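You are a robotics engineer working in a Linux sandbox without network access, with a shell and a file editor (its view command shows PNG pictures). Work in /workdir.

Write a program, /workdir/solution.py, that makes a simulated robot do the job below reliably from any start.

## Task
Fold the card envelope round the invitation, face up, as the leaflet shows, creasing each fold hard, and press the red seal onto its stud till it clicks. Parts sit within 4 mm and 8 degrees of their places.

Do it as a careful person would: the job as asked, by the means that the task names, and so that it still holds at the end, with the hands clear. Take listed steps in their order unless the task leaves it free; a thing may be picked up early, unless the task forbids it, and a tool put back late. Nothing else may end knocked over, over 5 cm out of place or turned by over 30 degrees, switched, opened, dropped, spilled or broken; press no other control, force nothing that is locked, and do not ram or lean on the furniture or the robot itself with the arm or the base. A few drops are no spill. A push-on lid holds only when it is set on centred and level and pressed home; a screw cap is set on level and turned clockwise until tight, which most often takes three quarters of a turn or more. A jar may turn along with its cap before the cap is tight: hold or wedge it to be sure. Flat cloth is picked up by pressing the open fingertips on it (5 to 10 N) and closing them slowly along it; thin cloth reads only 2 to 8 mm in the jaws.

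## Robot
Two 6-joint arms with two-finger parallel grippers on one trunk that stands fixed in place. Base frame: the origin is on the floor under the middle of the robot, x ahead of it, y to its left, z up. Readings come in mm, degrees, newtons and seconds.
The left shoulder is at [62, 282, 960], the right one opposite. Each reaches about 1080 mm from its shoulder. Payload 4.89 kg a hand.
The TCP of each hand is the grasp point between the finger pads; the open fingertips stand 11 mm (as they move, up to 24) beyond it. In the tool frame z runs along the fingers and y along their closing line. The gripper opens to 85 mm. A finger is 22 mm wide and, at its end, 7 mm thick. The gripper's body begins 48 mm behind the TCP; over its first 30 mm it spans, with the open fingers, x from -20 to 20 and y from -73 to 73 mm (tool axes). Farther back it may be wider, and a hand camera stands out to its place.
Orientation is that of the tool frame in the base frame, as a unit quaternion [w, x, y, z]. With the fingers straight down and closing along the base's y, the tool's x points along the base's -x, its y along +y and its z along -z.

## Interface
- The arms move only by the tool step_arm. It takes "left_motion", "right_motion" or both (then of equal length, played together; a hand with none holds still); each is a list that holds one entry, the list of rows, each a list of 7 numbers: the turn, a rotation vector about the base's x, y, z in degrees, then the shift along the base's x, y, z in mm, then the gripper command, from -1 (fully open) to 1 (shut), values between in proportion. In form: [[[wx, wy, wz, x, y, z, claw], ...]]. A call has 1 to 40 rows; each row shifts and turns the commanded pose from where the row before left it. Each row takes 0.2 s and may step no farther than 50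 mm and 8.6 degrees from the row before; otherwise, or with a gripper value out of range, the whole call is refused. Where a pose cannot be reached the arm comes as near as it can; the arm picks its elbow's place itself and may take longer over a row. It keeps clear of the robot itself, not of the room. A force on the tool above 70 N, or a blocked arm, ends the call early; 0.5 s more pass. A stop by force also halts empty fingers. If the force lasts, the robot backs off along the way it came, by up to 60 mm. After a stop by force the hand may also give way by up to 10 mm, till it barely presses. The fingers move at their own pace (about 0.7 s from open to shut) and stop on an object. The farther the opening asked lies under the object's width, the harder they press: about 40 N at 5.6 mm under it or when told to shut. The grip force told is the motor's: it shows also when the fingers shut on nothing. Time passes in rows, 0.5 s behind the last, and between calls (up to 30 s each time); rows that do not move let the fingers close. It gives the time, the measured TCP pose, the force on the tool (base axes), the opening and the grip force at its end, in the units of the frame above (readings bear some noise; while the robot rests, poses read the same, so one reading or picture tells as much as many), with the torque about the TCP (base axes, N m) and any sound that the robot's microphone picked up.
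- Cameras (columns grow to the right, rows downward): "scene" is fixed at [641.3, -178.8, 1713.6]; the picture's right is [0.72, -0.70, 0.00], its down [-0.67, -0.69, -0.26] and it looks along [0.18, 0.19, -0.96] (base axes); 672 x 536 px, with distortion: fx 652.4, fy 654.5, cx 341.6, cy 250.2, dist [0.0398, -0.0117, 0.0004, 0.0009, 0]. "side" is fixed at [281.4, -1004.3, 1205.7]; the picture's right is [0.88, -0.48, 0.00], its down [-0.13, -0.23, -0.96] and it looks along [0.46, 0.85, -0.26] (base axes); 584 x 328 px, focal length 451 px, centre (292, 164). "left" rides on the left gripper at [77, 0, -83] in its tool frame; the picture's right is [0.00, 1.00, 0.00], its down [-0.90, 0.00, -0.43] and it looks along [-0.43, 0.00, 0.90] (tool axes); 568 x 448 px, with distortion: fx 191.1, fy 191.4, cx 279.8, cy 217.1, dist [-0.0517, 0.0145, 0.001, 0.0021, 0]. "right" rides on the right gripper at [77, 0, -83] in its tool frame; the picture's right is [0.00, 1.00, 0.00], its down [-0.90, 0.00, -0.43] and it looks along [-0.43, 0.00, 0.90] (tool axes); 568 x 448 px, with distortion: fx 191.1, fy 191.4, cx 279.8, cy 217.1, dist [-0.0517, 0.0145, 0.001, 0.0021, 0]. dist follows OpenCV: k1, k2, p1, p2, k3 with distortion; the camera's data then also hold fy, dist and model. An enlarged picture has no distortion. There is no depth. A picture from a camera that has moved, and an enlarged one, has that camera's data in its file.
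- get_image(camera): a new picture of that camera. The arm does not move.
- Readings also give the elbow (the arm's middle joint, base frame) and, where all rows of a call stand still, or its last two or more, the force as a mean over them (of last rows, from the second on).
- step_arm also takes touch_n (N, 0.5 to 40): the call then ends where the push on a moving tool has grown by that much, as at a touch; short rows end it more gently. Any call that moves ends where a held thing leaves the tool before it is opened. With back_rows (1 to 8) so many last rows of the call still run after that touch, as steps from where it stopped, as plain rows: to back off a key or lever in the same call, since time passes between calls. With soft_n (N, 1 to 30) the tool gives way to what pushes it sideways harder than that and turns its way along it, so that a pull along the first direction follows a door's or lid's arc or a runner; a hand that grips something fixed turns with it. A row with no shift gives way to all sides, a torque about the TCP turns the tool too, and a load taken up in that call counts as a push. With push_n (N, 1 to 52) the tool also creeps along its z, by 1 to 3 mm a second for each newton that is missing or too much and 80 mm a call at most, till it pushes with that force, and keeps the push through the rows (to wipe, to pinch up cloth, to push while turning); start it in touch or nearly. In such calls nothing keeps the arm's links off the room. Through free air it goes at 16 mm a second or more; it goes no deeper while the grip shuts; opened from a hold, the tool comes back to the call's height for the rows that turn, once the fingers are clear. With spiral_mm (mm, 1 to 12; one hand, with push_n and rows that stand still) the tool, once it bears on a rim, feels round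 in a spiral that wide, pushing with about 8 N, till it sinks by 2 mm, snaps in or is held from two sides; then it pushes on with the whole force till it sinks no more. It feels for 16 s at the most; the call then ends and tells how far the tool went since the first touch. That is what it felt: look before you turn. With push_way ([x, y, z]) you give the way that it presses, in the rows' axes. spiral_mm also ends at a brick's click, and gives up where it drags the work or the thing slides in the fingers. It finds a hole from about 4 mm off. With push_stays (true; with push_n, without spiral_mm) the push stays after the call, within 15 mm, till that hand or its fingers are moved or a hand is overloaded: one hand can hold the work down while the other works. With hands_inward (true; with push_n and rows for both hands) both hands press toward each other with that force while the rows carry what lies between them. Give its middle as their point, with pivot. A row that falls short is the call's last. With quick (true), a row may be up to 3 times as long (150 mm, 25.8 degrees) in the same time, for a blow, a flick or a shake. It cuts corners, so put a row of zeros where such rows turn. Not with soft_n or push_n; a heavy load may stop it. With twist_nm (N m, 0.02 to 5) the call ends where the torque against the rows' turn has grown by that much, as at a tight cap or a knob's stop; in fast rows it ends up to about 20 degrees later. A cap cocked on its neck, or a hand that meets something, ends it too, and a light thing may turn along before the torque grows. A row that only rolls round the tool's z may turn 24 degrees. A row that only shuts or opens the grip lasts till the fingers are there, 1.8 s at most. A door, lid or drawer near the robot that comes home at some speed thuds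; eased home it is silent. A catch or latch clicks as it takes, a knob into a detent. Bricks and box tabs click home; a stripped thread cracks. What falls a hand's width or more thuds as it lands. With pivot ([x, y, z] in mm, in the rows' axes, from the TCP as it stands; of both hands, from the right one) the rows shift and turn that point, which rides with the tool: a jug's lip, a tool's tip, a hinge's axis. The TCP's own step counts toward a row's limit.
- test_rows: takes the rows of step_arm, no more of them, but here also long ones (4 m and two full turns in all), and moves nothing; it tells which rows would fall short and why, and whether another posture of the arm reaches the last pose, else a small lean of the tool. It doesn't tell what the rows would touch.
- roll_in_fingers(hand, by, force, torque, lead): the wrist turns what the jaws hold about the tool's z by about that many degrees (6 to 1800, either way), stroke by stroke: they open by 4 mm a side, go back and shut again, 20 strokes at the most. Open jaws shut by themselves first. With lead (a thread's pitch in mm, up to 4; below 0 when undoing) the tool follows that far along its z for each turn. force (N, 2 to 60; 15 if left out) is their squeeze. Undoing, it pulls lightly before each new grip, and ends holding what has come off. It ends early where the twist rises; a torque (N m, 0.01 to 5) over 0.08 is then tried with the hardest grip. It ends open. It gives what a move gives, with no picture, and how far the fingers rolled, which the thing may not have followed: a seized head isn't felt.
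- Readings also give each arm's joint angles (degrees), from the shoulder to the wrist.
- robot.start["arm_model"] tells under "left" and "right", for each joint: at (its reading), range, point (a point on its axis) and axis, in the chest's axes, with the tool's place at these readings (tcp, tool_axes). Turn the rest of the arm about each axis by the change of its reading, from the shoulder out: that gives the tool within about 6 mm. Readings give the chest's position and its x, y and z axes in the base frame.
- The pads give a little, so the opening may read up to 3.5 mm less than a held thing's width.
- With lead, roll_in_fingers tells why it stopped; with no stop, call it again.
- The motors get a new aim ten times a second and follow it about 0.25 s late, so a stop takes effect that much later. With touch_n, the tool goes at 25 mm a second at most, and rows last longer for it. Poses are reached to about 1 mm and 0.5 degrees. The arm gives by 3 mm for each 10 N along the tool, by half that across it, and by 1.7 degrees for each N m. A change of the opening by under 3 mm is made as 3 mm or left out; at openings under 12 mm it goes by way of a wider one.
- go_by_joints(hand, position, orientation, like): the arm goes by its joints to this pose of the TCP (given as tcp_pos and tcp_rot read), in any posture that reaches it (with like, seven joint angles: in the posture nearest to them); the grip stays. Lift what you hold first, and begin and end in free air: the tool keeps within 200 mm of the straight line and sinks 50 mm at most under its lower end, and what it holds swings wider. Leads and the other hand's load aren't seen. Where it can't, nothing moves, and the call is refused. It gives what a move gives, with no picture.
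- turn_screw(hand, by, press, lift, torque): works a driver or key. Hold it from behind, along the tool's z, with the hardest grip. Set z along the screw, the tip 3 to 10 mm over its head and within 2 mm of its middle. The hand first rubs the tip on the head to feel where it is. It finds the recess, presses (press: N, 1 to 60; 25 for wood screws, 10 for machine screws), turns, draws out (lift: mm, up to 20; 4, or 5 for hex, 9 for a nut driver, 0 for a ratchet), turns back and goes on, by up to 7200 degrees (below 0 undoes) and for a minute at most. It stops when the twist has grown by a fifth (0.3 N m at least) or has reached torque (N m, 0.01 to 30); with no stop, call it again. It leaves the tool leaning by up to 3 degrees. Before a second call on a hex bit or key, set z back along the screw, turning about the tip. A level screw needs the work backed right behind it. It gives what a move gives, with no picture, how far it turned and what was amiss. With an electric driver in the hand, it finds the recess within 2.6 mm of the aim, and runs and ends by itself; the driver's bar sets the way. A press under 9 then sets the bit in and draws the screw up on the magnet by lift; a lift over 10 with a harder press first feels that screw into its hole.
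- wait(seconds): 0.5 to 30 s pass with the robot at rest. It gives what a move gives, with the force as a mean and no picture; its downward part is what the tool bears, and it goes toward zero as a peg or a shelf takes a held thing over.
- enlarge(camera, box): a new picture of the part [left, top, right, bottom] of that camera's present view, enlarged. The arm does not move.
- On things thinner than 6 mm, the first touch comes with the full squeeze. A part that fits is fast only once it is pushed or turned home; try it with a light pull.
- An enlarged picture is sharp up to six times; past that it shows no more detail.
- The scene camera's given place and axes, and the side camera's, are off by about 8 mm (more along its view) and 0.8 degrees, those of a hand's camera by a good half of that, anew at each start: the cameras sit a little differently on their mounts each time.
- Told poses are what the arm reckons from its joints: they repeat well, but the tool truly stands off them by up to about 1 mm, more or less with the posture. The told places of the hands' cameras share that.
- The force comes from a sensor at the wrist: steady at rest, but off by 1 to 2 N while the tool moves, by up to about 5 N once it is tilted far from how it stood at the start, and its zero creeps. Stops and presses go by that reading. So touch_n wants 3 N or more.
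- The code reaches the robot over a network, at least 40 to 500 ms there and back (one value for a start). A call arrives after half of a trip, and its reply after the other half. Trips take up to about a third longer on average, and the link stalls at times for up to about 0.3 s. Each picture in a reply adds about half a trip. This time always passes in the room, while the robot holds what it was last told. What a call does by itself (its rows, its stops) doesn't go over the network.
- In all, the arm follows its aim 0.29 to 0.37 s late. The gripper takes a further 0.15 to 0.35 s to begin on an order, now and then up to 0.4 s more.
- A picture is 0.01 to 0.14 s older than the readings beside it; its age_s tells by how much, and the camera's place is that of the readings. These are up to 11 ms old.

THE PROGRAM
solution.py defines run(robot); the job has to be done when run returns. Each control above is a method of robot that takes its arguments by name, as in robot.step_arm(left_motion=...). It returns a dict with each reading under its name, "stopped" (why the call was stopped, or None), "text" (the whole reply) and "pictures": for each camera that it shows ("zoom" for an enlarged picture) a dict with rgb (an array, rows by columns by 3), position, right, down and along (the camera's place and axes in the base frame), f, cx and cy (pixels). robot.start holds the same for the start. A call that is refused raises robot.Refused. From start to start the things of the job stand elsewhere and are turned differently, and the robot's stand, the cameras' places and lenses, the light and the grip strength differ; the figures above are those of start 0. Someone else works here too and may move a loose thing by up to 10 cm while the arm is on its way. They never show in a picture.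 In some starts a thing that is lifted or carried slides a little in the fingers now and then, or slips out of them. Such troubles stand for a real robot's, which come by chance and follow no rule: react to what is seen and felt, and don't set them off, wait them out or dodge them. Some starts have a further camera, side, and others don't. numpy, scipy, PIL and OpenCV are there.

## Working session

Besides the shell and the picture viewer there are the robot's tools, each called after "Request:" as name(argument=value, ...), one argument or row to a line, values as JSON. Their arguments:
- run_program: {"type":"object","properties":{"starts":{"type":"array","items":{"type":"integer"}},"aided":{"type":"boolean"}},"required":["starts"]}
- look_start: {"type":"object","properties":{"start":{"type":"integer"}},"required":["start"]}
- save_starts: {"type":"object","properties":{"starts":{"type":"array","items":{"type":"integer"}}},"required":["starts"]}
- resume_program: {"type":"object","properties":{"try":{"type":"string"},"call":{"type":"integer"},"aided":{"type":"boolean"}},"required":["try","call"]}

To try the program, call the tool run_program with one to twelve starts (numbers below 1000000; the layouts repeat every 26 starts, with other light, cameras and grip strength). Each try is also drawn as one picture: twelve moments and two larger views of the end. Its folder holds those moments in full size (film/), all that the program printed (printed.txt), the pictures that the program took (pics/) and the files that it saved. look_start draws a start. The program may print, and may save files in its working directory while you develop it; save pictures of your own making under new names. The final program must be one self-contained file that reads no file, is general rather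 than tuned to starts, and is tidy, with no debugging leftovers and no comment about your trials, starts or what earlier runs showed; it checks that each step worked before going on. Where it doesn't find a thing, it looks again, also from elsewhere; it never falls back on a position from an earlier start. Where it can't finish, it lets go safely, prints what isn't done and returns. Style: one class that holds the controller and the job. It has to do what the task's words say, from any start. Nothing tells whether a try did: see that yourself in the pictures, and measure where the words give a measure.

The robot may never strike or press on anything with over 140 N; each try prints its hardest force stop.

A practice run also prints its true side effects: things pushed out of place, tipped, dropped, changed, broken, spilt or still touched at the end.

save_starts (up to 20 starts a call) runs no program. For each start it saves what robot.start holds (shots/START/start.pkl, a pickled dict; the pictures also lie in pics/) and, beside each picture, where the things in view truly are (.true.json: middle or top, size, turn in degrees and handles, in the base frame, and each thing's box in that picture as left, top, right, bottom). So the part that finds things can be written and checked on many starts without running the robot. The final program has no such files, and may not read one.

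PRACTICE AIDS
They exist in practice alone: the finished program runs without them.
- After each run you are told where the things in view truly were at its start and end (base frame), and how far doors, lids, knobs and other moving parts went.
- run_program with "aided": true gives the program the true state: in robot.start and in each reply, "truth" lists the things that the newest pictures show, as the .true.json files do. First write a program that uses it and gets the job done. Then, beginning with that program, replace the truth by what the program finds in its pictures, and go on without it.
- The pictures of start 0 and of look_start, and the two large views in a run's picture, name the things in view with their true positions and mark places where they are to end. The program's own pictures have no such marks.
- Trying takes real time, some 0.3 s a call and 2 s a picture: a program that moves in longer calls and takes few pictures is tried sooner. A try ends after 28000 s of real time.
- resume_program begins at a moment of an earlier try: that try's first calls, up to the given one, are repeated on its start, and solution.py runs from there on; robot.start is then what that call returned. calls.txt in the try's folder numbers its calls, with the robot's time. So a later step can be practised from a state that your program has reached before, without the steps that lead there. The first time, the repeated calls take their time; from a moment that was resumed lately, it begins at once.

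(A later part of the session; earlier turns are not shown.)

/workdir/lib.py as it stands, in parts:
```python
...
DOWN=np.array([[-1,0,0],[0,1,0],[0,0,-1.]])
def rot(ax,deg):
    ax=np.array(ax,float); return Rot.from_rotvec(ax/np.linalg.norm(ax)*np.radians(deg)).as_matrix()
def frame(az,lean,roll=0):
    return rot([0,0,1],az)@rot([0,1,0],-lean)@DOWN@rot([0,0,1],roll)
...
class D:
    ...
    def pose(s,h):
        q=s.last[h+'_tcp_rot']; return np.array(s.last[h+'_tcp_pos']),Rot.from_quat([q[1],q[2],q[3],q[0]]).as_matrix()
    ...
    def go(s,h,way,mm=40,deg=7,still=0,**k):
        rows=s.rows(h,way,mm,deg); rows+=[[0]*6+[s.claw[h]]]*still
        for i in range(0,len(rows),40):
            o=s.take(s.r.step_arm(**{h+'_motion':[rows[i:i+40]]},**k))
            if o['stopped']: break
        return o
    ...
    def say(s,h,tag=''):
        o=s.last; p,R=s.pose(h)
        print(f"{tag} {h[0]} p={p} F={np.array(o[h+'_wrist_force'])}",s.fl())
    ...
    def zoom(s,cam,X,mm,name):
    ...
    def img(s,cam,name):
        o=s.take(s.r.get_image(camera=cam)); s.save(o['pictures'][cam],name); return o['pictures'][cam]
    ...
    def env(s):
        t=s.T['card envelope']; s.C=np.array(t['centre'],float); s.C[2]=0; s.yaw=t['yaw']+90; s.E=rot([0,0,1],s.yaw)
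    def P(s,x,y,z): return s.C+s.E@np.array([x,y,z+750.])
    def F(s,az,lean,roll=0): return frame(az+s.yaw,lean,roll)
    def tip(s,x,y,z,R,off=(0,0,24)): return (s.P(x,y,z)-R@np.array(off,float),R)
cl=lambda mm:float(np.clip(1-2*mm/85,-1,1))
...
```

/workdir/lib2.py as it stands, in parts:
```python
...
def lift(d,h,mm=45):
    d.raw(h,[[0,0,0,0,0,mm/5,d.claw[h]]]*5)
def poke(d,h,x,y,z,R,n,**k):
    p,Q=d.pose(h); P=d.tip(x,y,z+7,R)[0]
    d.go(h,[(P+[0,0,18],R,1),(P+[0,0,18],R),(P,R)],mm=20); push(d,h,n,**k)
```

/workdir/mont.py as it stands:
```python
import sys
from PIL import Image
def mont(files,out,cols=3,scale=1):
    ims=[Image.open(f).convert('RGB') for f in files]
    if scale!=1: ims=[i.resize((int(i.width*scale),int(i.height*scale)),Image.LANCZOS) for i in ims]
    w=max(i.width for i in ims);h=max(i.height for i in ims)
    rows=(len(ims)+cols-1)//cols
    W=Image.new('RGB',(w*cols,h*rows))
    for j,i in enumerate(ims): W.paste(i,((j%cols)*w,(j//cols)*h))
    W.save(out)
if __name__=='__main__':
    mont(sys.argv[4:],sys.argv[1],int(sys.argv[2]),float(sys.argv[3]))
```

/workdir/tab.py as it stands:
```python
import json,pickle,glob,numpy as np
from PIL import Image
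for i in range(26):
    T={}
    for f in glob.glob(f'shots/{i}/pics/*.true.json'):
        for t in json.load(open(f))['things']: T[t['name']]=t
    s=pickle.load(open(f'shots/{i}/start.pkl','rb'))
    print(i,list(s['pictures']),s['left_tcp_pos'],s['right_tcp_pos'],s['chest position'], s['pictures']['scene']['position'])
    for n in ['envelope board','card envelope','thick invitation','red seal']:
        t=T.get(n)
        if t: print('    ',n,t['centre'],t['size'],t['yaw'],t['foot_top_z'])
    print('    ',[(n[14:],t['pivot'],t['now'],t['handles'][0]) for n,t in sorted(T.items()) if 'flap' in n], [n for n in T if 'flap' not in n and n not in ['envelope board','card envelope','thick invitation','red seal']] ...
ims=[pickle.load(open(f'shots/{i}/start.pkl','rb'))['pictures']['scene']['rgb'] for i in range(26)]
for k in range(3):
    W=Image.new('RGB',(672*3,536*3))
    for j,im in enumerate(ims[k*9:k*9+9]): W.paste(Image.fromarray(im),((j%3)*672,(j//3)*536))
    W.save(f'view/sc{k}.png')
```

```bash
cd /workdir && for f in e3.py e7.py e8.py e9.py kin.py; do echo "#### $f"; cat $f; done
```

```text
#### e3.py
def run(robot):
    d=D(robot); d.env()
    h='right'; Y=-245
    R=d.F(0,68,-90)
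    tp=lambda x,y,z,R,w=0:d.tip(x,y,z,R,(0,0,tipoff(w)))
    d.go(h,[tp(-110,Y,150,R)+(cl(24),),tp(-80,Y,35,R)])
    d.go(h,[tp(-35,Y,35,R)],mm=8,still=1); d.say(h,'in')
    d.zoom('side',d.P(-20,Y,50),110,'in')
    d.go(h,[tp(-33,Y,67,R)],mm=5); d.say(h,'lifted')
    d.zoom('side',d.P(-20,Y,50),110,'lift'); print(inv(d))
    d.grip(h,0); d.say(h,'shut')
    d.zoom('side',d.P(-20,Y,50),110,'shut'); print(inv(d))
    a=28; R=d.F(0,90-a,-90); s,c=np.sin(np.radians(a)),np.cos(np.radians(a))
    T=np.array([54-93*c,0,3.5+93*s])
    d.go(h,[tp(T[0],Y,T[2]+50,R),tp(T[0],0,T[2]+45,R)],mm=20)
    d.img('right','held'); print(inv(d)); d.say(h)
    d.go(h,[tp(*T,R)],mm=8,still=1); d.say(h,'down')
    d.zoom('side',d.P(-20,0,40),130,'down'); print(inv(d))
    d.grip(h,24); d.say(h,'open')
    d.zoom('side',d.P(-20,0,40),130,'open'); print(inv(d))
    way=[]
    o=15
    for k in np.linspace(0,1,9)[1:]:
        b=np.radians(22+(8.5-22)*k); aa=a+(58-a)*k; ar=np.radians(aa)
        e=np.array([54-108*np.cos(b),0,2+108*np.sin(b)])
        t=np.array([np.cos(ar),0,-np.sin(ar)]); n=np.array([np.sin(ar),0,np.cos(ar)])
        way.append(tp(*(e+(o-3*k)*t+12*n),d.F(0,90-aa,-90),24))
    d.go(h,way,still=1); d.say(h,'low')
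    d.zoom('side',d.P(-20,0,40),130,'low'); print(inv(d))
    p,R=d.pose(h)
    d.go(h,[(p+d.E@[-14,0,3],R),(p+d.E@[-30,0,20],R)],mm=3); d.say(h,'out')
    d.zoom('side',d.P(-20,0,40),130,'out'); print(inv(d))
    d.go(h,[tp(-80,-150,150,d.F(30,40,-90))])
    d.zoom('scene',d.P(0,0,0),170,'top'); print(inv(d))
#### e7.py
def run(robot):
    d=D(robot); d.env()
    RR=d.F(65,40,90); RL=d.F(-65,40,-90)
    lift(d,'right')
    poke(d,'right',0,-32,3,RR,12,push_stays=True); d.say('right','hold')
    d.go('left',[d.tip(0,120,70,RL)+(1,)])
    fold(d,'left','left',RL,[(14,47,4),(50,46,4),(130,40,2),(165,26,0)],24)
    push(d,'left',12); d.say('left','press'); lift(d,'left');  d.say('left','after12')
    for x in (0,32,-32): poke(d,'left',x,46,5,RL,35); d.say('left','crease'); lift(d,'left')
    poke(d,'left',0,44,5,RL,12,push_stays=True)
    lift(d,'right')
    fold(d,'right','right',d.F(60,40,90),[(14,47,-4),(50,46,-4),(130,40,-2),(165,26,0)],24)
    push(d,'right',35); d.say('right','press'); lift(d,'right')
    for x in (32,-32): poke(d,'right',x,-46,5,RR,35); d.say('right','crease'); lift(d,'right')
    RL=d.F(-80,40,-90)
    lift(d,'left')
    poke(d,'left',48,42,5,RL,12,push_stays=True); d.say('left','hold')
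    lift(d,'right')
    RR=d.F(15,45,-90)
    d.go('right',[d.tip(-80,-120,130,d.F(40,40,0)),d.tip(-150,-40,80,RR)])
    fold(d,'right','long',RR,[(9,84,24),(45,83,24),(130,77,26),(168,60,28)],24)
    push(d,'right',35); d.say('right','press'); lift(d,'right')
    for y in (35,0,-35): poke(d,'right',-50,y,6,RR,35); d.say('right','crease'); lift(d,'right')
    d.zoom('scene',d.P(0,0,30),190,'long'); d.say('left')
    poke(d,'right',-48,-25,6,d.F(35,40,-90),12,push_stays=True)
    lift(d,'left',70)
    RL=d.F(-65,55,-90)
    fold(d,'left','top',RL,[(9,56,42),(110,56,42),(165,50,32)],60)
    push(d,'left',35); d.say('left','press'); lift(d,'left')
    RL=d.F(-55,40,-90)
    for y in (35,0,-35): poke(d,'left',50,y,7,RL,35); d.say('left','crease'); lift(d,'left')
    lift(d,'right',100); lift(d,'left',80)
    d.zoom('scene',d.P(0,0,30),120,'top'); d.say('left'); print(inv(d))
#### e8.py
def run(robot):
    d=D(robot); d.img('left','a'); d.env()
    V=d.F(0,0,0); h='left'
    lift(d,h,50)
    S=np.array(d.T['red seal']['centre']); S[2]=748
    d.go(h,[(S+[0,0,70],V,cl(55))],still=2)
    d.go(h,[(S+[0,0,tipoff(33)+.9+2.5],V)],mm=12,still=2); d.say(h,'at seal'); d.zoom(h,S+[0,0,8],45,'seal'); print(d.T['red seal'])
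    o=d.grip(h,0); print(o['left_opening'],o['left_finger_force']); d.say(h,'grip')
    d.go(h,[(S+[0,0,90],V)],mm=15,still=1); p,R=d.pose(h); d.zoom(h,p+[0,0,-14],40,'heldz'); print(d.T['red seal'],p)
    rel=np.array(d.T['red seal']['centre'])-p
    G=d.P(5,0,0)-rel*[1,1,0]
    d.go(h,[(G+[0,0,90],V),(G+[0,0,55],V)],mm=20,still=2); d.zoom(h,d.P(5,0,20),50,'above'); d.say(h,'above')
    d.go(h,[(G+[0,0,20],V)],mm=1.5,touch_n=4); d.say(h,'touch'); d.zoom(h,d.P(5,0,20),50,'touch'); print(d.T['red seal'])
    for n in (8,15,25,35,45):
        o=push(d,h,n); d.say(h,f'push{n}'); print([k for k in o if 'sound' in k])
    d.zoom('side',d.P(0,0,5),80,'side');print(d.T['red seal'])
    push(d,h,2); d.say(h,'unload')
    d.grip(h,50); lift(d,h,90); d.zoom(h,d.P(0,0,5),90,'done'); d.zoom('side',d.P(0,0,5),80,'side'); d.say(h); print(d.T['red seal'])
#### e9.py
def run(robot):
    d=D(robot); d.img('left','a'); d.env(); h='left'
    p,R=d.pose(h); rel=R.T@(np.array(d.T['red seal']['centre'])-p)
    V=d.F(-90,0,0)
    d.go(h,[(p+[0,60,30],R),(p+[0,80,30],V)])
    RR=d.F(75,55,-90)
    print(robot.test_rows(right_motion=[d.rows('right',[d.tip(48,-46,60,RR)],2000,200)])['text'][:300])
    RR=d.F(75,55,90)
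    d.go('right',[d.tip(48,-46,60,RR)]); poke(d,'right',48,-46,8,RR,12,push_stays=True); d.say('right','hold')
    d.img('right','r'); d.env()
    G=d.P(5,0,0)-(V@rel)*[1,1,0]
    d.go(h,[(G+[0,30,45],V)],still=2); d.zoom(h,d.P(5,15,15),50,'beside'); d.say(h,'beside')
    d.go(h,[(G+[0,0,45],V)],still=2); d.zoom('scene',d.P(5,0,60),160,'sc'); d.zoom('side',d.P(5,0,90),220,'sd'); d.zoom('right',d.P(5,0,12),50,'rz'); d.say(h,'above')
    for dx,dy in ((0,0),(1,0),(2,0),(3,0),(4,0),(-1,0),(-2,0),(-3,0),(0,1.5),(0,2.5),(0,-1.5),(0,-2.5)):
        d.go(h,[(G+[dx,dy,42],V)],still=3); p0=d.pose(h)[0]
        push(d,h,7,rows=8); print(dx,dy,p0[:2]-G[:2],end=' '); d.say(h,str(d.T['red seal']['centre'])+str(d.T['red seal']['tilt']))
        lift(d,h,14)
    d.go(h,[(G+[3,2,42],V)],still=3)
    o=d.raw(h,[[0]*6+[1]]*5,push_n=30,spiral_mm=5); d.say(h,'spiral'+str(d.T['red seal'])); print(o.keys())
#### kin.py
import pickle, numpy as np
from scipy.spatial.transform import Rotation as Rot
S=pickle.load(open('/workdir/shots/0/start.pkl','rb'))
CH=np.array([0,0,960.])
def fk(h,q,full=False):
    m=S['arm_model'][h]; R=np.eye(3); t=np.zeros(3); pts=[];ax=[]
    for i in range(7):
        a=np.array(m['axis'][i]);p=np.array(m['point'][i])
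        pts.append(R@p+t+CH); ax.append(R@a)
        if i==2: continue
        r=Rot.from_rotvec(a/np.linalg.norm(a)*np.radians(q[i]-m['at'][i])).as_matrix()
        t=t+R@(p-r@p); R=R@r
    P=R@np.array(m['tcp'])+t+CH; RR=R@np.array(m['tool_axes']).T
    return (P,RR,np.array(pts),np.array(ax)) if full else (P,RR)
def ik(h,P,R,q0=None,it=60):
    m=S['arm_model'][h]; q=np.array(m['at'] if q0 is None else q0,float); lo,hi=np.array(m['range']).T
    for k in range(it):
        p,r,pts,ax=fk(h,q,True)
        e=np.r_[(P-p)/200,Rot.from_matrix(R@r.T).as_rotvec()]
        if np.linalg.norm(e)<1e-4: break
        J=np.array([np.r_[np.cross(ax[i],p-pts[i])/200,ax[i]] for i in range(7)]).T
        d=J.T@np.linalg.solve(J@J.T+0.002*np.eye(6),e)
        d*=min(1,0.3/np.abs(d).max())
        q=np.clip(q+np.degrees(d),lo,hi)
    return q,np.linalg.norm(P-p),np.degrees(np.linalg.norm(e[3:]))
def frame(az,lean,roll=0):
    "tool z leans by lean from straight down toward azimuth az; roll 0: y across the lean, camera below/behind"
    D=np.array([[-1,0,0],[0,1,0],[0,0,-1.]])
    return (Rot.from_euler('z',az,degrees=True)*Rot.from_euler('y',-lean,degrees=True)).as_matrix()@D@Rot.from_euler('z',roll,degrees=True).as_matrix()
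if __name__=='__main__':
    np.set_printoptions(precision=0,suppress=True)
    for h,P in (('left',[1000,20,760]),('left',[990,75,760]),('left',[920,20,760]),('left',[855,20,760]),('right',[855,143,760]),('right',[855,30,760]),('left',[872,357,755])):
        print(h,P)
        for az in (0,-30,-60,-90) if h=='left' else (0,30,60,90):
            o=[]
            for lean in (0,15,30,45,60,75):
                R=frame(az,lean); q,e,a=ik(h,np.array(P)-24*R[:,2],R); o.append(f'{lean}:{"ok%d"%q[3] if e<1 else "-%d"%e}')
            print('  az',az,*o)
```

View /workdir/start0/pics/000_scene.png

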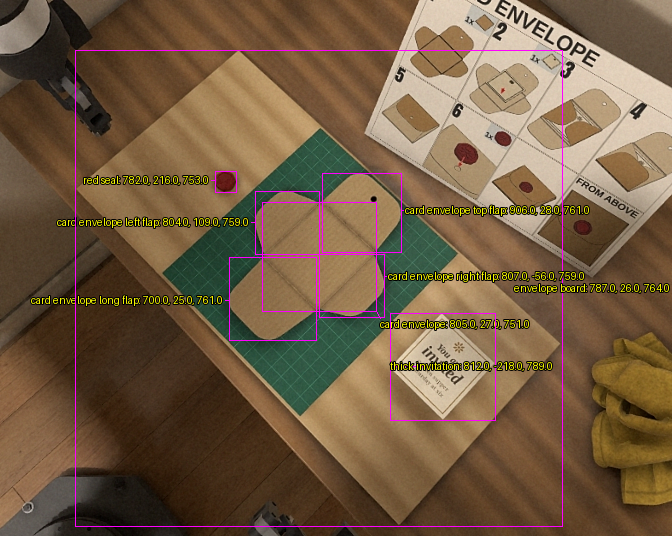

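```bash
cd /workdir && cat shots/0/pics/000_scene.true.json | head -c 5000; ls shots/0/pics; cat runs/017_start0/printed.txt | head -60; cat runs/015_start0/calls.txt | tail -20; ls runs/017_start0
```

```text
{"time_s": 0.0, "things": [{"name": "card envelope", "centre": [805.0, 27.0, 751.0], "size": [118.0, 126.0, 1.0], "yaw": -89.0, "tilt": 0, "foot_top_z": [750.0, 752.0], "box": [262, 202, 376, 311]}, {"name": "thick invitation", "centre": [812.0, -218.0, 789.0], "size": [100.0, 108.0, 2.0], "yaw": -89.0, "tilt": 0, "foot_top_z": [788.0, 789.0], "box": [390, 313, 495, 420]}, {"name": "red seal", "centre": [782.0, 216.0, 753.0], "size": [33.0, 33.0, 11.0], "yaw": -20.0, "tilt": 0, "foot_top_z": [748.0, 759.0], "box": [215, 171, 236, 192]}, {"name": "card envelope left flap", "centre": [804.0, 109.0, 759.0], "handles": [[803.0, 131.0, 767.0]], "moves": "turns", "axis": [1.0, 0.02, 0.0], "pivot": [804.0, 86.0, 753.0], "now": 19.9, "shut_open": [180.0, 0.0], "box": [255, 191, 319, 254]}, {"name": "card envelope long flap", "centre": [700.0, 25.0, 761.0], "handles": [[661.0, 24.0, 771.0]], "moves": "turns", "axis": [-0.02, 1.0, 0.0], "pivot": [742.0, 26.0, 753.0], "now": 13.6, "shut_open": [180.0, 0.0], "box": [229, 257, 316, 340]}, {"name": "envelope board", "centre": [787.0, 26.0, 764.0], "size": [700.0, 350.0, 48.0], "yaw": -89.0, "tilt": 0, "foot_top_z": [740.0, 788.0], "box": [75, 50, 562, 526]}, {"name": "card envelope right flap", "centre": [807.0, -56.0, 759.0], "handles": [[807.0, -77.0, 767.0]], "moves": "turns", "axis": [-1.0, -0.02, 0.0], "pivot": [806.0, -32.0, 753.0], "now": 19.9, "shut_open": [180.0, 0.0], "box": [319, 254, 384, 317]}, {"name": "card envelope top flap", "centre": [906.0, 28.0, 761.0], "handles": [[938.0, 29.0, 769.0]], "moves": "turns", "axis":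 [0.02, -1.0, 0.0], "pivot": [868.0, 28.0, 754.0], "now": 14.6, "shut_open": [180.0, 0.0], "box": [322, 173, 401, 252]}]}000_left.json
000_left.png
000_left.true.json
000_right.json
000_right.png
000_right.true.json
000_scene.json
000_scene.png
000_scene.true.json
000_side.json
000_side.png
000_side.true.json
every row is in reach
hold r p=[854.  -39.  776.6] F=[-1.3 -1.  11.6] 180 180 180 180 env=[810.0, 26.0] -89.0
beside l p=[815.8  56.2 794.8] F=[-0.1  0.4  0. ] 180 180 180 180 env=[810.0, 26.0] -89.0
above l p=[815.7  26.7 794.8] F=[-0.7  0.7  0.4] 180 180 180 180 env=[810.0, 27.0] -89.0
0 0 [0.2 0.8] [813.0, 37.0, 766.0]13 l p=[816.1  26.1 790.1] F=[-1.3 -1.8  8. ] 180 180 180 180 env=[810.0, 27.0] -89.0
1 0 [0.8 0.2] [814.0, 38.0, 766.0]12 l p=[816.7  26.1 790.4] F=[-2.2 -2.   6.8] 180 180 180 180 env=[811.0, 27.0] -90.0
2 0 [ 2.  -0.4] [814.0, 37.0, 766.0]13 l p=[817.9  25.5 790.4] F=[-2.4 -1.5  6.5] 180 180 180 180 env=[811.0, 27.0] -90.0
3 0 [3.4 0.3] [815.0, 38.0, 766.0]13 l p=[819.1  25.9 790.2] F=[-2.8 -0.8  7. ] 180 180 180 180 env=[811.0, 27.0] -90.0
4 0 [3.7 0.4] [815.0, 38.0, 766.0]13 l p=[819.6  26.6 790.3] F=[-2.7 -1.1  6.7] 180 180 180 180 env=[811.0, 27.0] -90.0
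-1 0 [-1.4  0.2] [819.0, 39.0, 769.0]21 l p=[815.7  26.8 789.8] F=[ 0.2 -0.2  6.6] 179 180 179 180 env=[811.0, 27.0] -90.0
-2 0 [-1.9  0.2] [814.0, 39.0, 765.0]6 l p=[813.6  26.5 779.6] F=[-1.6  1.6  7.3] 180 180 180 180 env=[811.0, 27.0] -90.0
-3 0 [-3.  -0.5] [817.0, 39.0, 770.0]30 l p=[815.1  26.  788.2] F=[ 2.5 -1.   6.3] 179 180 179 180 env=[810.0, 27.0] -90.0
0 1.5 [-0.   1.6] [812.0, 39.0, 766.0]11 l p=[816.1  27.7 790.4] F=[-2.  -0.9  7.6] 180 180 180 180 env=[811.0, 27.0] -90.0
0 2.5 [0.1 2.6] [812.0, 39.0, 766.0]10 l p=[816.   28.6 790.4] F=[-2.  -1.3  7.4] 180 180 180 180 env=[811.0, 27.0] -90.0
0 -1.5 [ 0.3 -1.9] [812.0, 39.0, 766.0]12 l p=[816.2  24.4 790. ] F=[-1.5 -0.9  6.3] 180 180 180 180 env=[811.0, 27.0] -90.0
0 -2.5 [ 0.5 -2.5] [813.0, 39.0, 766.0]11 l p=[816.5  23.7 789.9] F=[-2.2 -0.8  7.3] 180 180 180 180 env=[811.0, 27.0] -91.0
spiral{'name': 'red seal', 'centre': [804.0, 42.0, 763.0], 'size': [33.0, 33.0, 11.0], 'yaw': -14.0, 'tilt': 0, 'foot_top_z': [758.0, 768.0]} l p=[819.3  28.4 791.3] F=[-0.8 -0.5  4.9] 179 180 179 180 env=[811.0, 27.0] -90.0
dict_keys(['stopped', 'text', 'time_s', 'left_tcp_pos', 'left_tcp_rot', 'left_wrist_force', 'left_mean force', 'left_wrist_torque', 'left_opening', 'left_finger_force', 'left_joint angles', 'left_elbow', 'right_tcp_pos', 'right_tcp_rot', 'right_wrist_force', 'right_mean force', 'right_still pressing with', 'right_wrist_torque', 'right_opening', 'right_finger_force', 'right_joint angles', 'right_elbow', "left joints allow a turn about the tool's z of", 'chest position', 'chest axes', 'truth', 'pictures'])
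154 267.8 s enlarge
155 270.5 s step_arm
156 272.6 s step_arm
157 272.8 s enlarge
158 277.0 s step_arm
159 277.3 s enlarge
160 282.0 s step_arm
161 282.2 s enlarge
162 284.4 s step_arm
163 286.4 s step_arm
164 288.3 s step_arm
165 290.2 s step_arm
166 292.1 s step_arm
167 292.3 s get_image
168 292.7 s enlarge
169 294.9 s step_arm
170 296.8 s step_arm
171 298.8 s step_arm
172 299.0 s enlarge
173 299.5 s enlarge
calls.txt
film
film.png
pics
printed.txt
solution.py
z01_a.pk
z01_a.png
z02_r.pk
z02_r.png
z03_beside.pk
z03_beside.png
z04_sc.pk
z04_sc.png
z05_sd.pk
z05_sd.png
z06_rz.pk
z06_rz.png
```

```bash
cd /workdir && sed -i "s/d=D(robot); d.img('left','a'); d.env(); h='left'/d=D(robot); d.claw['left']=1.; d.img('left','a'); d.env(); h='left'/" e9.py && cat lib.py lib2.py e9.py > solution.py && head -3 e9.py
```

```text
def run(robot):
    d=D(robot); d.claw['left']=1.; d.img('left','a'); d.env(); h='left'
    p,R=d.pose(h); rel=R.T@(np.array(d.T['red seal']['centre'])-p)
```

Request:
resume_program(
  try="015_start0",
  call=159,
  aided=true,
)

```text
start 0: the program ran to its end; ended at 389 s after 53 calls; force stops 0; side effects: env seal is still touched; env top is still touched; picture: runs/018_start0/film.png
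truly, at the start (base frame, mm): card envelope middle [805.0, 27.0, 751.0], turned -89.0 degrees; thick invitation middle [812.0, -218.0, 789.0], turned -89.0 degrees; red seal middle [782.0, 216.0, 753.0], turned -20.0 degrees; card envelope left flap middle [804.0, 109.0, 759.0], turned to 19.9 degrees (shut 180.0, open 0.0); card envelope long flap middle [700.0, 25.0, 761.0], turned to 13.6 degrees (shut 180.0, open 0.0); envelope board middle [787.0, 26.0, 764.0], turned -89.0 degrees; card envelope right flap middle [807.0, -56.0, 759.0], turned to 19.9 degrees (shut 180.0, open 0.0); card envelope top flap middle [906.0, 28.0, 761.0], turned to 14.6 degrees (shut 180.0, open 0.0)
truly, at the end (base frame, mm): card envelope middle [819.0, 31.0, 751.0], turned -98.0 degrees; red seal middle [823.0, 30.0, 765.0], turned -104.0 degrees; card envelope top flap middle [843.0, 27.0, 757.0], turned to 180.1 degrees (shut 180.0, open 0.0); card envelope long flap middle [799.0, 34.0, 756.0], turned to 180.1 degrees (shut 180.0, open 0.0); card envelope left flap middle [823.0, 65.0, 754.0], turned to 179.7 degrees (shut 180.0, open 0.0); card envelope right flap middle [814.0, -4.0, 754.0], turned to 179.7 degrees (shut 180.0, open 0.0); envelope board middle [788.0, 26.0, 764.0], turned -89.0 degrees; envelope leaflet middle [1134.0, -64.0, 873.0], turned -79.0 degrees
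truly, parts that move: card envelope left flap turns from 180 (shut) to 0 (open) degrees: 19.9 at the start, 19.9 to 179.7 on the way, 179.7 at the end; card envelope long flap turns from 180 (shut) to 0 (open) degrees: 13.6 at the start, 13.6 to 180.1 on the way, 180.1 at the end; card envelope right flap turns from 180 (shut) to 0 (open) degrees: 19.9 at the start, 19.9 to 179.7 on the way, 179.7 at the end; card envelope top flap turns from 180 (shut) to 0 (open) degrees: 14.6 at the start, 14.6 to 180.1 on the way, 180.1 at the end
v=[810.0, 26.0] -89.0
beside l p=[815.9  55.8 794.7] F=[-0.1  0.5  0.3] 179 180 179 180 env=[810.0, 26.0] -89.0
above l p=[815.8  27.  794.7] F=[-0.7  0.7  0. ] 179 180 179 180 env=[810.0, 26.0] -89.0
0 0 [-0.5  0.4] [817.0, 27.0, 765.0]0 l p=[816.2  27.5 783.9] F=[-2.6  0.7  7.4] 180 180 180 180 env=[811.0, 27.0] -90.0
1 0 [1.  0.5] [817.0, 26.0, 765.0]0 l p=[816.8  26.9 784.2] F=[-4.2  2.4  7.2] 180 180 180 180 env=[811.0, 27.0] -90.0
2 0 [2.6 0.4] [818.0, 26.0, 766.0]0 l p=[818.   27.  784.9] F=[-2.5  1.3  6.7] 180 180 180 180 env=[811.0, 27.0] -90.0
3 0 [ 2.5 -0.1] [819.0, 26.0, 765.0]0 l p=[818.5  26.1 783.9] F=[-2.6  1.3  6.8] 180 180 180 180 env=[813.0, 26.0] -92.0
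4 0 [4.  0.2] [820.0, 26.0, 765.0]0 l p=[819.4  26.3 784.1] F=[-1.3  1.   6.4] 180 180 180 180 env=[814.0, 26.0] -93.0
-1 0 [-0.6 -0.3] [815.0, 26.0, 766.0]0 l p=[815.2  26.2 785.1] F=[-1.8  1.3  7.2] 180 180 180 180 env=[814.0, 27.0] -93.0
-2 0 [-1.7  0.4] [815.0, 27.0, 766.0]0 l p=[814.9  27.2 785.1] F=[-2.5  1.8  7.5] 180 180 180 180 env=[814.0, 27.0] -93.0
-3 0 [-2.9 -0.2] [813.0, 26.0, 766.0]1 l p=[812.7  26.4 784.9] F=[-1.9  0.4  7.2] 180 180 180 180 env=[814.0, 27.0] -93.0
0 1.5 [0.7 1.8] [817.0, 27.0, 766.0]0 l p=[816.7  27.5 784.9] F=[-1.8  1.2  6.5] 180 180 180 180 env=[814.0, 27.0] -93.0
0 2.5 [0.7 3. ] [816.0, 29.0, 766.0]0 l p=[816.2  29.5 784.9] F=[-2.1  0.5  5.3] 180 180 180 180 env=[815.0, 27.0] -93.0
0 -1.5 [ 0.1 -1.5] [816.0, 24.0, 766.0]0 l p=[815.7  25.1 785. ] F=[-2.2  0.5  5.4] 180 180 180 180 env=[815.0, 27.0] -93.0
0 -2.5 [-0.1 -2.9] [817.0, 23.0, 766.0]0 l p=[816.7  23.5 784.9] F=[-1.7  1.   7.3] 180 180 180 180 env=[815.0, 27.0] -93.0
   >> the left tool went since the first touch: [3.3, 2.0, 0.0]
spiral{'name': 'red seal', 'centre': [823.0, 30.0, 765.0], 'size': [33.0, 33.0, 11.0], 'yaw': -104.0, 'tilt': 1, 'foot_top_z': [759.0, 770.0]} l p=[822.7  30.8 784. ] F=[ 2.4 -1.5  5.6] 180 180 180 180 env=[819.0, 31.0] -98.0
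dict_keys(['stopped', 'text', 'time_s', 'left_tcp_pos', 'left_tcp_rot', 'left_wrist_force', 'left_mean force', 'left_wrist_torque', 'left_opening', 'left_finger_force', 'left_joint angles', 'left_elbow', 'right_tcp_pos', 'right_tcp_rot', 'right_wrist_force', 'right_mean force', 'right_still pressing with', 'right_wrist_torque', 'right_opening', 'right_finger_force', 'right_joint angles', 'right_elbow', "left joints allow a turn about the tool's z of", 'the left tool went since the first touch', 'chest position', 'chest axes', 'truth', 'pictures'])
```

```bash
cd /workdir && ls runs/003_start0 runs/004_start0 runs/014_start0 runs/015_start0 runs/018_start0 view; python3 tab.py | head -40
```

```text
runs/003_start0:
calls.txt
env.png
env_l.png
env_side.png
film
film.png
inv_r.png
inv_side.png
leaf.png
leaf_side.png
pics
printed.txt
seal.png
seal_l.png
solution.py

runs/004_start0:
calls.txt
film
film.png
pics
printed.txt
solution.py
z01_l.pk
z01_l.png
z02_s.pk
z02_s.png
z03_touch.pk
z03_touch.png
z04_sc.pk
z04_sc.png
z05_r.pk
z05_r.png
z06_blk.pk
z06_blk.png
z07_blk_s.pk
z07_blk_s.png
z08_blk2.pk
z08_blk2.png

runs/014_start0:
calls.txt
film
film.png
pics
printed.txt
solution.py
z01_over.pk
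z01_over.png
z02_overz.pk
z02_overz.png
z03_side.pk
z03_side.png
z04_seal.pk
z04_seal.png
z05_held.pk
z05_held.png
z06_heldz.pk
z06_heldz.png
z07_above.pk
z07_above.png
z08_touch.pk
z08_touch.png
z09_side.pk
z09_side.png
z10_done.pk
z10_done.png
z11_side.pk
z11_side.png

runs/015_start0:
calls.txt
film
film.png
pics
printed.txt
solution.py
z01_a.pk
z01_a.png
z02_seal.pk
z02_seal.png
z03_heldz.pk
z03_heldz.png
z04_above.pk
z04_above.png
z05_touch.pk
z05_touch.png
z06_side.pk
z06_side.png
z07_done.pk
z07_done.png
z08_side.pk
z08_side.png

runs/018_start0:
calls.txt
film
film.png
pics
printed.txt
solution.py
z01_a.pk
z01_a.png
z02_r.pk
z02_r.png
z03_beside.pk
z03_beside.png
z04_sc.pk
z04_sc.png
z05_sd.pk
z05_sd.png
z06_rz.pk
z06_rz.png

view:
a.png
sc0.png
sc1.png
sc2.png
0 ['scene', 'right', 'left', 'side'] [683.3, 294.7, 1035.8] [543.5, -254.2, 1026.4] [0.1, 0.0, 960.0] [ 641.3 -178.8 1713.6]
     envelope board [787.0, 26.0, 764.0] [700.0, 350.0, 48.0] -89.0 [740.0, 788.0]
     card envelope [805.0, 27.0, 751.0] [118.0, 126.0, 1.0] -89.0 [750.0, 752.0]
     thick invitation [812.0, -218.0, 789.0] [100.0, 108.0, 2.0] -89.0 [788.0, 789.0]
     red seal [782.0, 216.0, 753.0] [33.0, 33.0, 11.0] -20.0 [748.0, 759.0]
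     [('left flap', [804.0, 86.0, 753.0], 19.9, [803.0, 131.0, 767.0]), ('long flap', [742.0, 26.0, 753.0], 13.6, [661.0, 24.0, 771.0]), ('right flap', [806.0, -32.0, 753.0], 19.9, [807.0, -77.0, 767.0]), ('top flap', [868.0, 28.0, 754.0], 14.6, [938.0, 29.0, 769.0])] []
1 ['scene', 'right', 'left', 'side'] [614.5, 299.2, 1064.2] [406.2, -589.8, 987.8] [0.2, 0.1, 960.2] [ 474.6   10.5 1906.7]
     card envelope [814.0, 42.0, 751.0] [118.0, 126.0, 1.0] -90.0 [750.0, 752.0]
     thick invitation [815.0, -203.0, 789.0] [100.0, 108.0, 2.0] -90.0 [788.0, 789.0]
     red seal [769.0, 350.0, 753.0] [33.0, 33.0, 11.0] -51.0 [748.0, 759.0]
     [('left flap', [814.0, 101.0, 753.0], 19.9, [814.0, 146.0, 767.0]), ('long flap', [751.0, 42.0, 753.0], 13.6, [669.0, 42.0, 771.0])] []
2 ['scene', 'right', 'left', 'side'] [595.9, 345.5, 1060.0] [551.0, -101.4, 1087.7] [-0.1, 0.1, 960.1] [ 615.8  160.7 1733. ]
     card envelope [855.0, 143.0, 751.0] [118.0, 126.0, 1.0] -89.0 [750.0, 752.0]
     thick invitation [861.0, -102.0, 789.0] [100.0, 108.0, 2.0] -89.0 [788.0, 789.0]
     red seal [819.0, 406.0, 753.0] [33.0, 33.0, 11.0] 77.0 [748.0, 759.0]
     [('left flap', [854.0, 202.0, 753.0], 19.9, [853.0, 247.0, 767.0]), ('long flap', [792.0, 142.0, 753.0], 13.6, [710.0, 140.0, 771.0])] []
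3 ['scene', 'right', 'left', 'side'] [608.7, 399.9, 1014.5] [586.7, -182.6, 1006.6] [-0.0, 0.0, 960.0] [ 620.7   91.9 1730. ]
     envelope board [837.0, 80.0, 764.0] [700.0, 350.0, 48.0] -91.0 [740.0, 788.0]
     card envelope [855.0, 80.0, 751.0] [118.0, 126.0, 1.0] -91.0 [750.0, 752.0]
     thick invitation [851.0, -165.0, 789.0] [100.0, 108.0, 2.0] -91.0 [788.0, 789.0]
     red seal [858.0, 385.0, 753.0] [33.0, 33.0, 11.0] 107.0 [748.0, 759.0]
     [('left flap', [856.0, 139.0, 753.0], 19.9, [858.0, 184.0, 767.0]), ('long flap', [792.0, 81.0, 753.0], 13.6, [710.0, 83.0, 771.0]), ('right flap', [854.0, 21.0, 753.0], 19.9, [852.0, -24.0, 767.0])] []
4 ['scene', 'right', 'left', 'side'] [548.5, 293.9, 1070.9] [539.2, -152.0, 1072.2] [-0.2, -0.0, 959.9] [ 587.1  230.7 1700.7]
     envelope board [798.0, 20.0, 764.0] [700.0, 350.0, 48.0] -91.0 [740.0, 788.0]
     card envelope [816.0, 19.0, 751.0] [118.0, 126.0, 1.0] -91.0 [750.0, 752.0]
     thick invitation [812.0, -226.0, 789.0] [100.0, 108.0, 2.0] -91.0 [788.0, 789.0]
     red seal [810.0, 302.0, 753.0] [33.0, 33.0, 11.0] 123.0 [748.0, 759.0]
     [('long flap', [753.0, 21.0, 753.0], 13.6, [672.0, 23.0, 771.0]), ('right flap', [815.0, -40.0, 753.0], 19.9, [814.0, -85.0, 767.0])] []
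5 ['scene', 'right', 'left', 'side'] [636.0, 266.4, 1014.9] [515.9, -219.8, 1060.2] [0.2, -0.2, 960.0] [ 536.6    9.5 1722.8]
     envelope board [801.0, 46.0, 764.0] [700.0, 350.0, 48.0] -90.0 [740.0, 788.0]
     card envelope [819.0, 46.0, 751.0] [118.0, 126.0, 1.0] -90.0 [750.0, 752.0]
     thick invitation [823.0, -199.0, 789.0] [100.0, 108.0, 2.0] -90.0 [788.0, 789.0]
     red seal [756.0, 318.0, 753.0] [33.0, 33.0, 11.0] -126.0 [748.0, 759.0]
     [('left flap', [819.0, 105.0, 753.0], 19.9, [819.0, 151.0, 767.0]), ('long flap', [756.0, 46.0, 753.0], 13.6, [675.0, 46.0, 771.0]), ('right flap', [820.0, -13.0, 753.0], 19.9, [820.0, -58.0, 767.0]), ('top flap', [882.0, 47.0, 754.0], 14.6, [952.0, 47.0, 769.0])] []
6 ['scene', 'right', 'left', 'side'] [650.3, 355.9, 1015.0] [599.8, -222.9, 1051.6] [-0.0, -0.0, 959.9] [ 510.   -95.3 1678.8]
     envelope board [802.0, 52.0, 764.0] [700.0, 350.0, 48.0] -92.0 [740.0, 788.0]
     card envelope [820.0, 51.0, 751.0] [118.0, 126.0, 1.0] -92.0 [750.0, 752.0]
     thick invitation [814.0, -194.0, 789.0] [100.0, 108.0, 2.0] -92.0 [788.0, 789.0]
     red seal [820.0, 362.0, 753.0] [33.0, 33.0, 11.0] 146.0 [748.0, 759.0]
     [('left flap', [822.0, 110.0, 753.0], 19.9, [823.0, 155.0, 767.0]), ('long flap', [757.0, 53.0, 753.0], 13.6, [675.0, 56.0, 771.0]), ('right flap', [818.0, -8.0, 753.0], 19.9, [817.0, -53.0, 767.0])] []Traceback (most recent call last):
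  File "/workdir/tab.py", line 11, in <module>
    if t: print('    ',n,t['centre'],t['size'],t['yaw'],t['foot_top_z'])
          ~~~~~^^^^^^^^^^^^^^^^^^^^^^^^^^^^^^^^^^^^^^^^^^^^^^^^^^^^^^^^^
BrokenPipeError: [Errno 32] Broken pipe
```

```bash
cd /workdir && python3 mont.py view/a.png 3 0.8 runs/003_start0/leaf.png runs/003_start0/seal.png runs/015_start0/z02_seal.png runs/018_start0/z03_beside.png runs/018_start0/z06_rz.png runs/018_start0/z02_r.png; python3 -c "
from PIL import Image
for f in ['runs/003_start0/leaf.png','runs/015_start0/z02_seal.png','view/a.png']: print(Image.open('/workdir/'+f).size)"
```

```text
(672, 538)
(568, 447)
(1611, 860)
```

View /workdir/view/a.png

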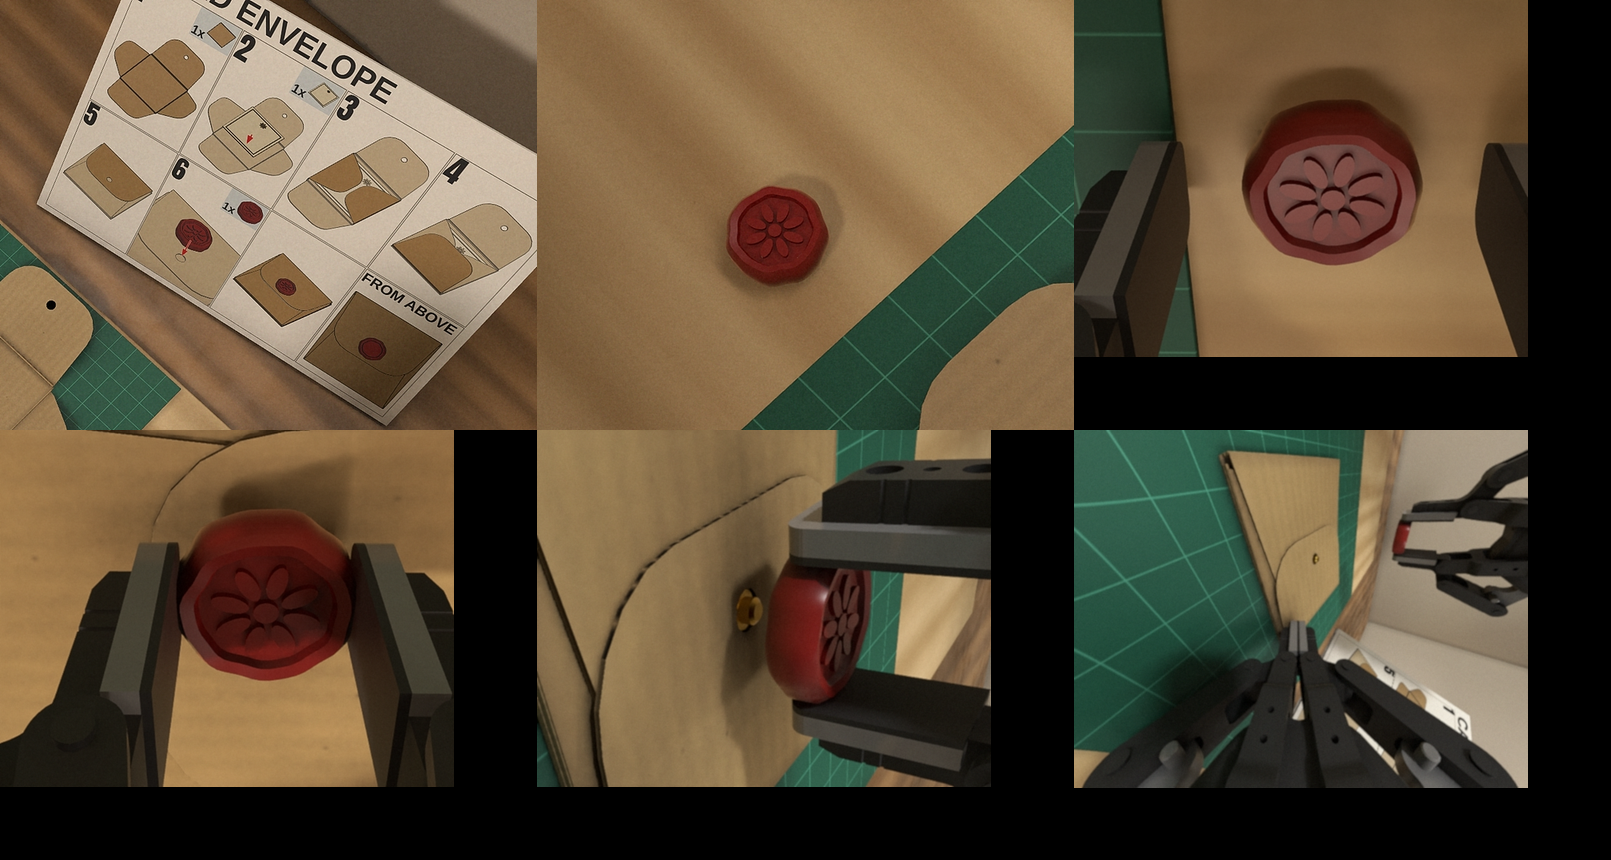

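```bash
cd /workdir && cat > t1.py <<'EOF'
import pickle, json, numpy as np, cv2
np.set_printoptions(precision=1,suppress=True,linewidth=200)
def load(i,cam='scene'):
    S=pickle.load(open(f'shots/{i}/start.pkl','rb')); p=dict(S['pictures'][cam])
    T={t['name']:t for t in json.load(open(f'shots/{i}/pics/000_{cam}.true.json'))['things']}
    if 'dist' in p:
        K=np.array([[p['f'],0,p['cx']],[0,p.get('fy',p['f']),p['cy']],[0,0,1]]); K2=K.copy(); K2[1,1]=p['f']
        p['rgb']=cv2.undistort(p['rgb'],K,np.array(p['dist']),None,K2)
    return p,T
if __name__=='__main__':
  for i in range(26):
    p,T=load(i)
    if i==0: print({k:v for k,v in p.items() if k!='rgb'})
    im=cv2.GaussianBlur(p['rgb'].astype(np.float32),(0,0),.8)+4
    g=np.log(im[...,1]/im[...,0]); b=np.log(im[...,1]/im[...,2])
    m=((g>.25)&(b>0)&(im[...,1]>25)).astype(np.uint8); m=cv2.morphologyEx(m,cv2.MORPH_OPEN,np.ones((3,3)))
    m2=cv2.dilate(m,np.ones((9,9)))
    n,lab,st,_=cv2.connectedComponentsWithStats(m2); o=np.argsort(-st[1:,4])+1
    v,u=np.nonzero((lab==o[0])&(m>0))
    d=np.array(p['along'])+np.outer((u-p['cx'])/p['f'],p['right'])+np.outer((v-p['cy'])/p['f'],p['down'])
    X=np.array(p['position'])+d*((750-p['position'][2])/d[:,2])[:,None]
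    r=cv2.minAreaRect(X[:,:2].astype(np.float32))
    e=T['card envelope']
    print(i,p['rgb'].shape,round(p['f']),st[o[:3],4],np.array(r[0])-e['centre'][:2],np.array(r[1]),round(r[2],1),e['yaw'],'g %.2f b %.2f'%(np.median(g[v,u]),np.median(b[v,u])),np.median(im[v,u],0))
EOF
python3 t1.py
```

```text
{'position': array([ 641.3, -178.8, 1713.6]), 'right': array([ 0.7, -0.7,  0. ]), 'down': array([-0.7, -0.7, -0.3]), 'along': array([ 0.2,  0.2, -1. ]), 'f': 652.4, 'cx': 341.6, 'cy': 250.2, 'fy': 654.5, 'dist': array([ 0., -0.,  0.,  0.,  0.]), 'model': 'radial', 'age_s': 0.077}
0 (536, 672, 3) 652 [29849] [-28.4   2.6] [334.7 295.3] 1.3 -89.0 g 0.55 b 0.26 [51.8 88.8 68.8]
1 (536, 672, 3) 755 [26866] [-34.6  -1.7] [293.4 331.8] 89.7 -90.0 g 0.51 b 0.21 [48.6 81.5 66.3]
2 (536, 672, 3) 690 [32336] [-12.7  -3.8] [338.5 298.1] 1.1 -89.0 g 0.55 b 0.26 [48.  83.5 64.5]
3 (536, 672, 3) 723 [35822] [-20.9 -19.5] [301.2 341.1] 89.1 -91.0 g 0.59 b 0.21 [45.  82.1 66.2]
4 (536, 672, 3) 692 [32017] [-13.9 -14.4] [293.  332.1] 87.7 -91.0 g 0.55 b 0.25 [51.4 88.4 69.6]
5 (536, 672, 3) 648 [28466] [-23.9 -12.2] [335.1 295.9] 0.5 -90.0 g 0.54 b 0.24 [54.3 94.1 73.6]
6 (536, 672, 3) 594 [25989] [-32.5  -1.6] [298.2 337.3] 88.8 -92.0 g 0.55 b 0.25 [52.4 90.3 70. ]
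7 (536, 672, 3) 675 [31580] [-23.6   9.3] [291.8 331.7] 89.7 -90.0 g 0.54 b 0.23 [51.  88.8 70. ]
8 (536, 672, 3) 634 [26951] [-12.7 -11.3] [327.7 288.6] 0.6 -90.0 g 0.57 b 0.22 [50.  89.5 71.9]
9 (536, 672, 3) 605 [26143] [-34.1   6. ] [333.9 295.8] 1.4 -89.0 g 0.55 b 0.24 [55.7 98.7 77.4]
10 (536, 672, 3) 687 [31419] [-29.8  -5.4] [291. 330.] 89.2 -90.0 g 0.53 b 0.32 [ 62.6 104.2  75.6]
11 (536, 672, 3) 755 [18593] [-11.   -7.1] [294.  334.3] 90.0 -90.0 g 0.56 b 0.24 [53.  90.4 71.2]
12 (536, 672, 3) 533 [21342] [-46.5  -3.8] [296.  333.7] 87.7 -92.0 g 0.56 b 0.21 [ 59.2 104.5  84.5]
13 (536, 672, 3) 554 [21956] [-25.4   1.4] [337.5 298.7] 0.1 -90.0 g 0.60 b 0.21 [52.3 97.4 78.2]
14 (536, 672, 3) 679 [31247] [-19.7 -16.8] [338.7 298.4] 2.5 -88.0 g 0.49 b 0.28 [ 71.  116.3  88.4]
15 (536, 672, 3) 547 [21377] [-29.6 -11.9] [296.8 334.6] 88.8 -90.0 g 0.55 b 0.22 [50.  88.5 71. ]
16 (536, 672, 3) 640 [28696] [-14.  -11.1] [297.2 338.1] 87.7 -92.0 g 0.56 b 0.25 [55.9 94.5 73.7]
17 (536, 672, 3) 520 [21336] [-15.5   5. ] [334.8 294.1] 0.1 -90.0 g 0.48 b 0.29 [59.1 98.2 73.4]
18 (536, 672, 3) 599 [24302] [-6.2 12.6] [294.7 334.8] 88.6 -91.0 g 0.53 b 0.27 [ 60.7 102.1  78.1]
19 (536, 672, 3) 742 [36936] [-7.5  1.9] [341.8 300.9] 2.4 -89.0 g 0.57 b 0.27 [43.  77.4 58.9]
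20 (536, 672, 3) 731 [34661] [-21.1   8.7] [337.3 296.8] 1.7 -88.0 g 0.50 b 0.27 [50.9 84.9 64.7]
21 (536, 672, 3) 755 [16392] [-17.8  15.3] [338.1 298.5] 2.0 -88.0 g 0.60 b 0.23 [44.3 80.9 64.3]
22 (536, 672, 3) 684 [30220] [-26.8  -4.5] [301.3 340.8] 88.3 -92.0 g 0.52 b 0.26 [49.  82.6 64. ]
23 (536, 672, 3) 620 [27968] [-24.8   1.3] [296.3 334.6] 89.9 -90.0 g 0.63 b 0.18 [52.2 98.7 82. ]
24 (536, 672, 3) 496 [12864] [-12.9  15.3] [338.5 297.6] 4.6 -86.0 g 0.56 b 0.24 [50.2 87.2 68.9]
25 (536, 672, 3) 491 [17898] [-24.7   0.8] [291.7 329.7] 90.0 -90.0 g 0.54 b 0.27 [ 60.8 102.7  78.6]
```

```bash
cd /workdir && cat > g1.py <<'EOF'
def swing_twist(R):
    z=R[:,2]; ax=np.cross([0,0,-1],z); s=np.linalg.norm(ax)
    tilt=ax/s*np.arctan2(s,-z[2]) if s>1e-9 else np.zeros(3)
    Y=Rot.from_rotvec(tilt).as_matrix().T@R@DOWN
    return np.r_[tilt[:2],np.arctan2(Y[1,0],Y[0,0])]
def unsw(a): return Rot.from_rotvec([a[0],a[1],0]).as_matrix()@rot([0,0,1],np.degrees(a[2]))@DOWN
def goto(d,h,P,R,c=None,still=1):
    p,Q=d.pose(h); a,b=swing_twist(Q),swing_twist(R)
    n=int(np.degrees(np.linalg.norm(a-b))/20)+1
    way=[(p+(P-p)*k/n,unsw(a+(b-a)*k/n))+(() if c is None else (c,)) for k in range(1,n+1)]
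    d.go(h,way,mm=45,deg=8,still=still)
def view(d,h,T,az,lean,yaw,dist,rad,name):
    R=d.F(az,lean,az-yaw)
    goto(d,h,T-R@np.array([77,0,dist-83.]),R)
    d.zoom(h,T,rad,name)
def run(robot):
    d=D(robot); d.env()
    for h,s in (('left',1),('right',-1)): goto(d,h,np.array([520,s*400,1050.]),frame(0,0,0))
    d.img('scene','sc0'); d.env()
    d.zoom('scene',d.P(-20,0,0),300,'scene')
    T=d.P(-15,0,0)
    for k,v in enumerate([(-20,10,-90),(-60,35,10),(0,35,100),(-60,30,-80)]): view(d,'left',T,*v,290,260,f'L{k}')
    S=np.array(d.T['red seal']['centre'])
    view(d,'left',S,0,15,-90,200,70,'seal'); print(d.T['red seal'])
    R=d.F(-65,40,-90)
    goto(d,'left',*d.tip(-120,105,40,R),c=1); poke(d,'left',-120,105,0,R,4); d.say('left','touch'); lift(d,'left')
    goto(d,'left',*d.tip(0,130,70,R),c=cl(24)); d.zoom('left',d.P(0,0,0),200,'Lwork')
    goto(d,'left',*d.tip(-100,330,200,R))
    for k,v in enumerate([(30,30,-100),(65,35,-15),(0,35,100),(60,30,110)]): view(d,'right',T,*v,290,260,f'R{k}')
    R=d.F(65,40,90)
    goto(d,'right',*d.tip(-120,-105,40,R),c=1); poke(d,'right',-120,-105,0,R,4); d.say('right','touch'); lift(d,'right')
    goto(d,'right',*d.tip(0,-130,90,R),c=cl(24)); d.zoom('right',d.P(0,0,0),200,'Rwork')
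    C=np.array(d.T['thick invitation']['centre'])
    view(d,'right',C,0,30,90,220,110,'card')
    R=d.F(0,68,-90)
    goto(d,'right',*d.tip(-110,-245,120,R)); d.zoom('right',C,110,'card2')
    goto(d,'right',*d.tip(-80,-245,35,R)); d.zoom('right',C,110,'card3')
    d.zoom('scene',C,110,'card4')
EOF
cat lib.py lib2.py g1.py > solution.py
```

```text
(no output)
```

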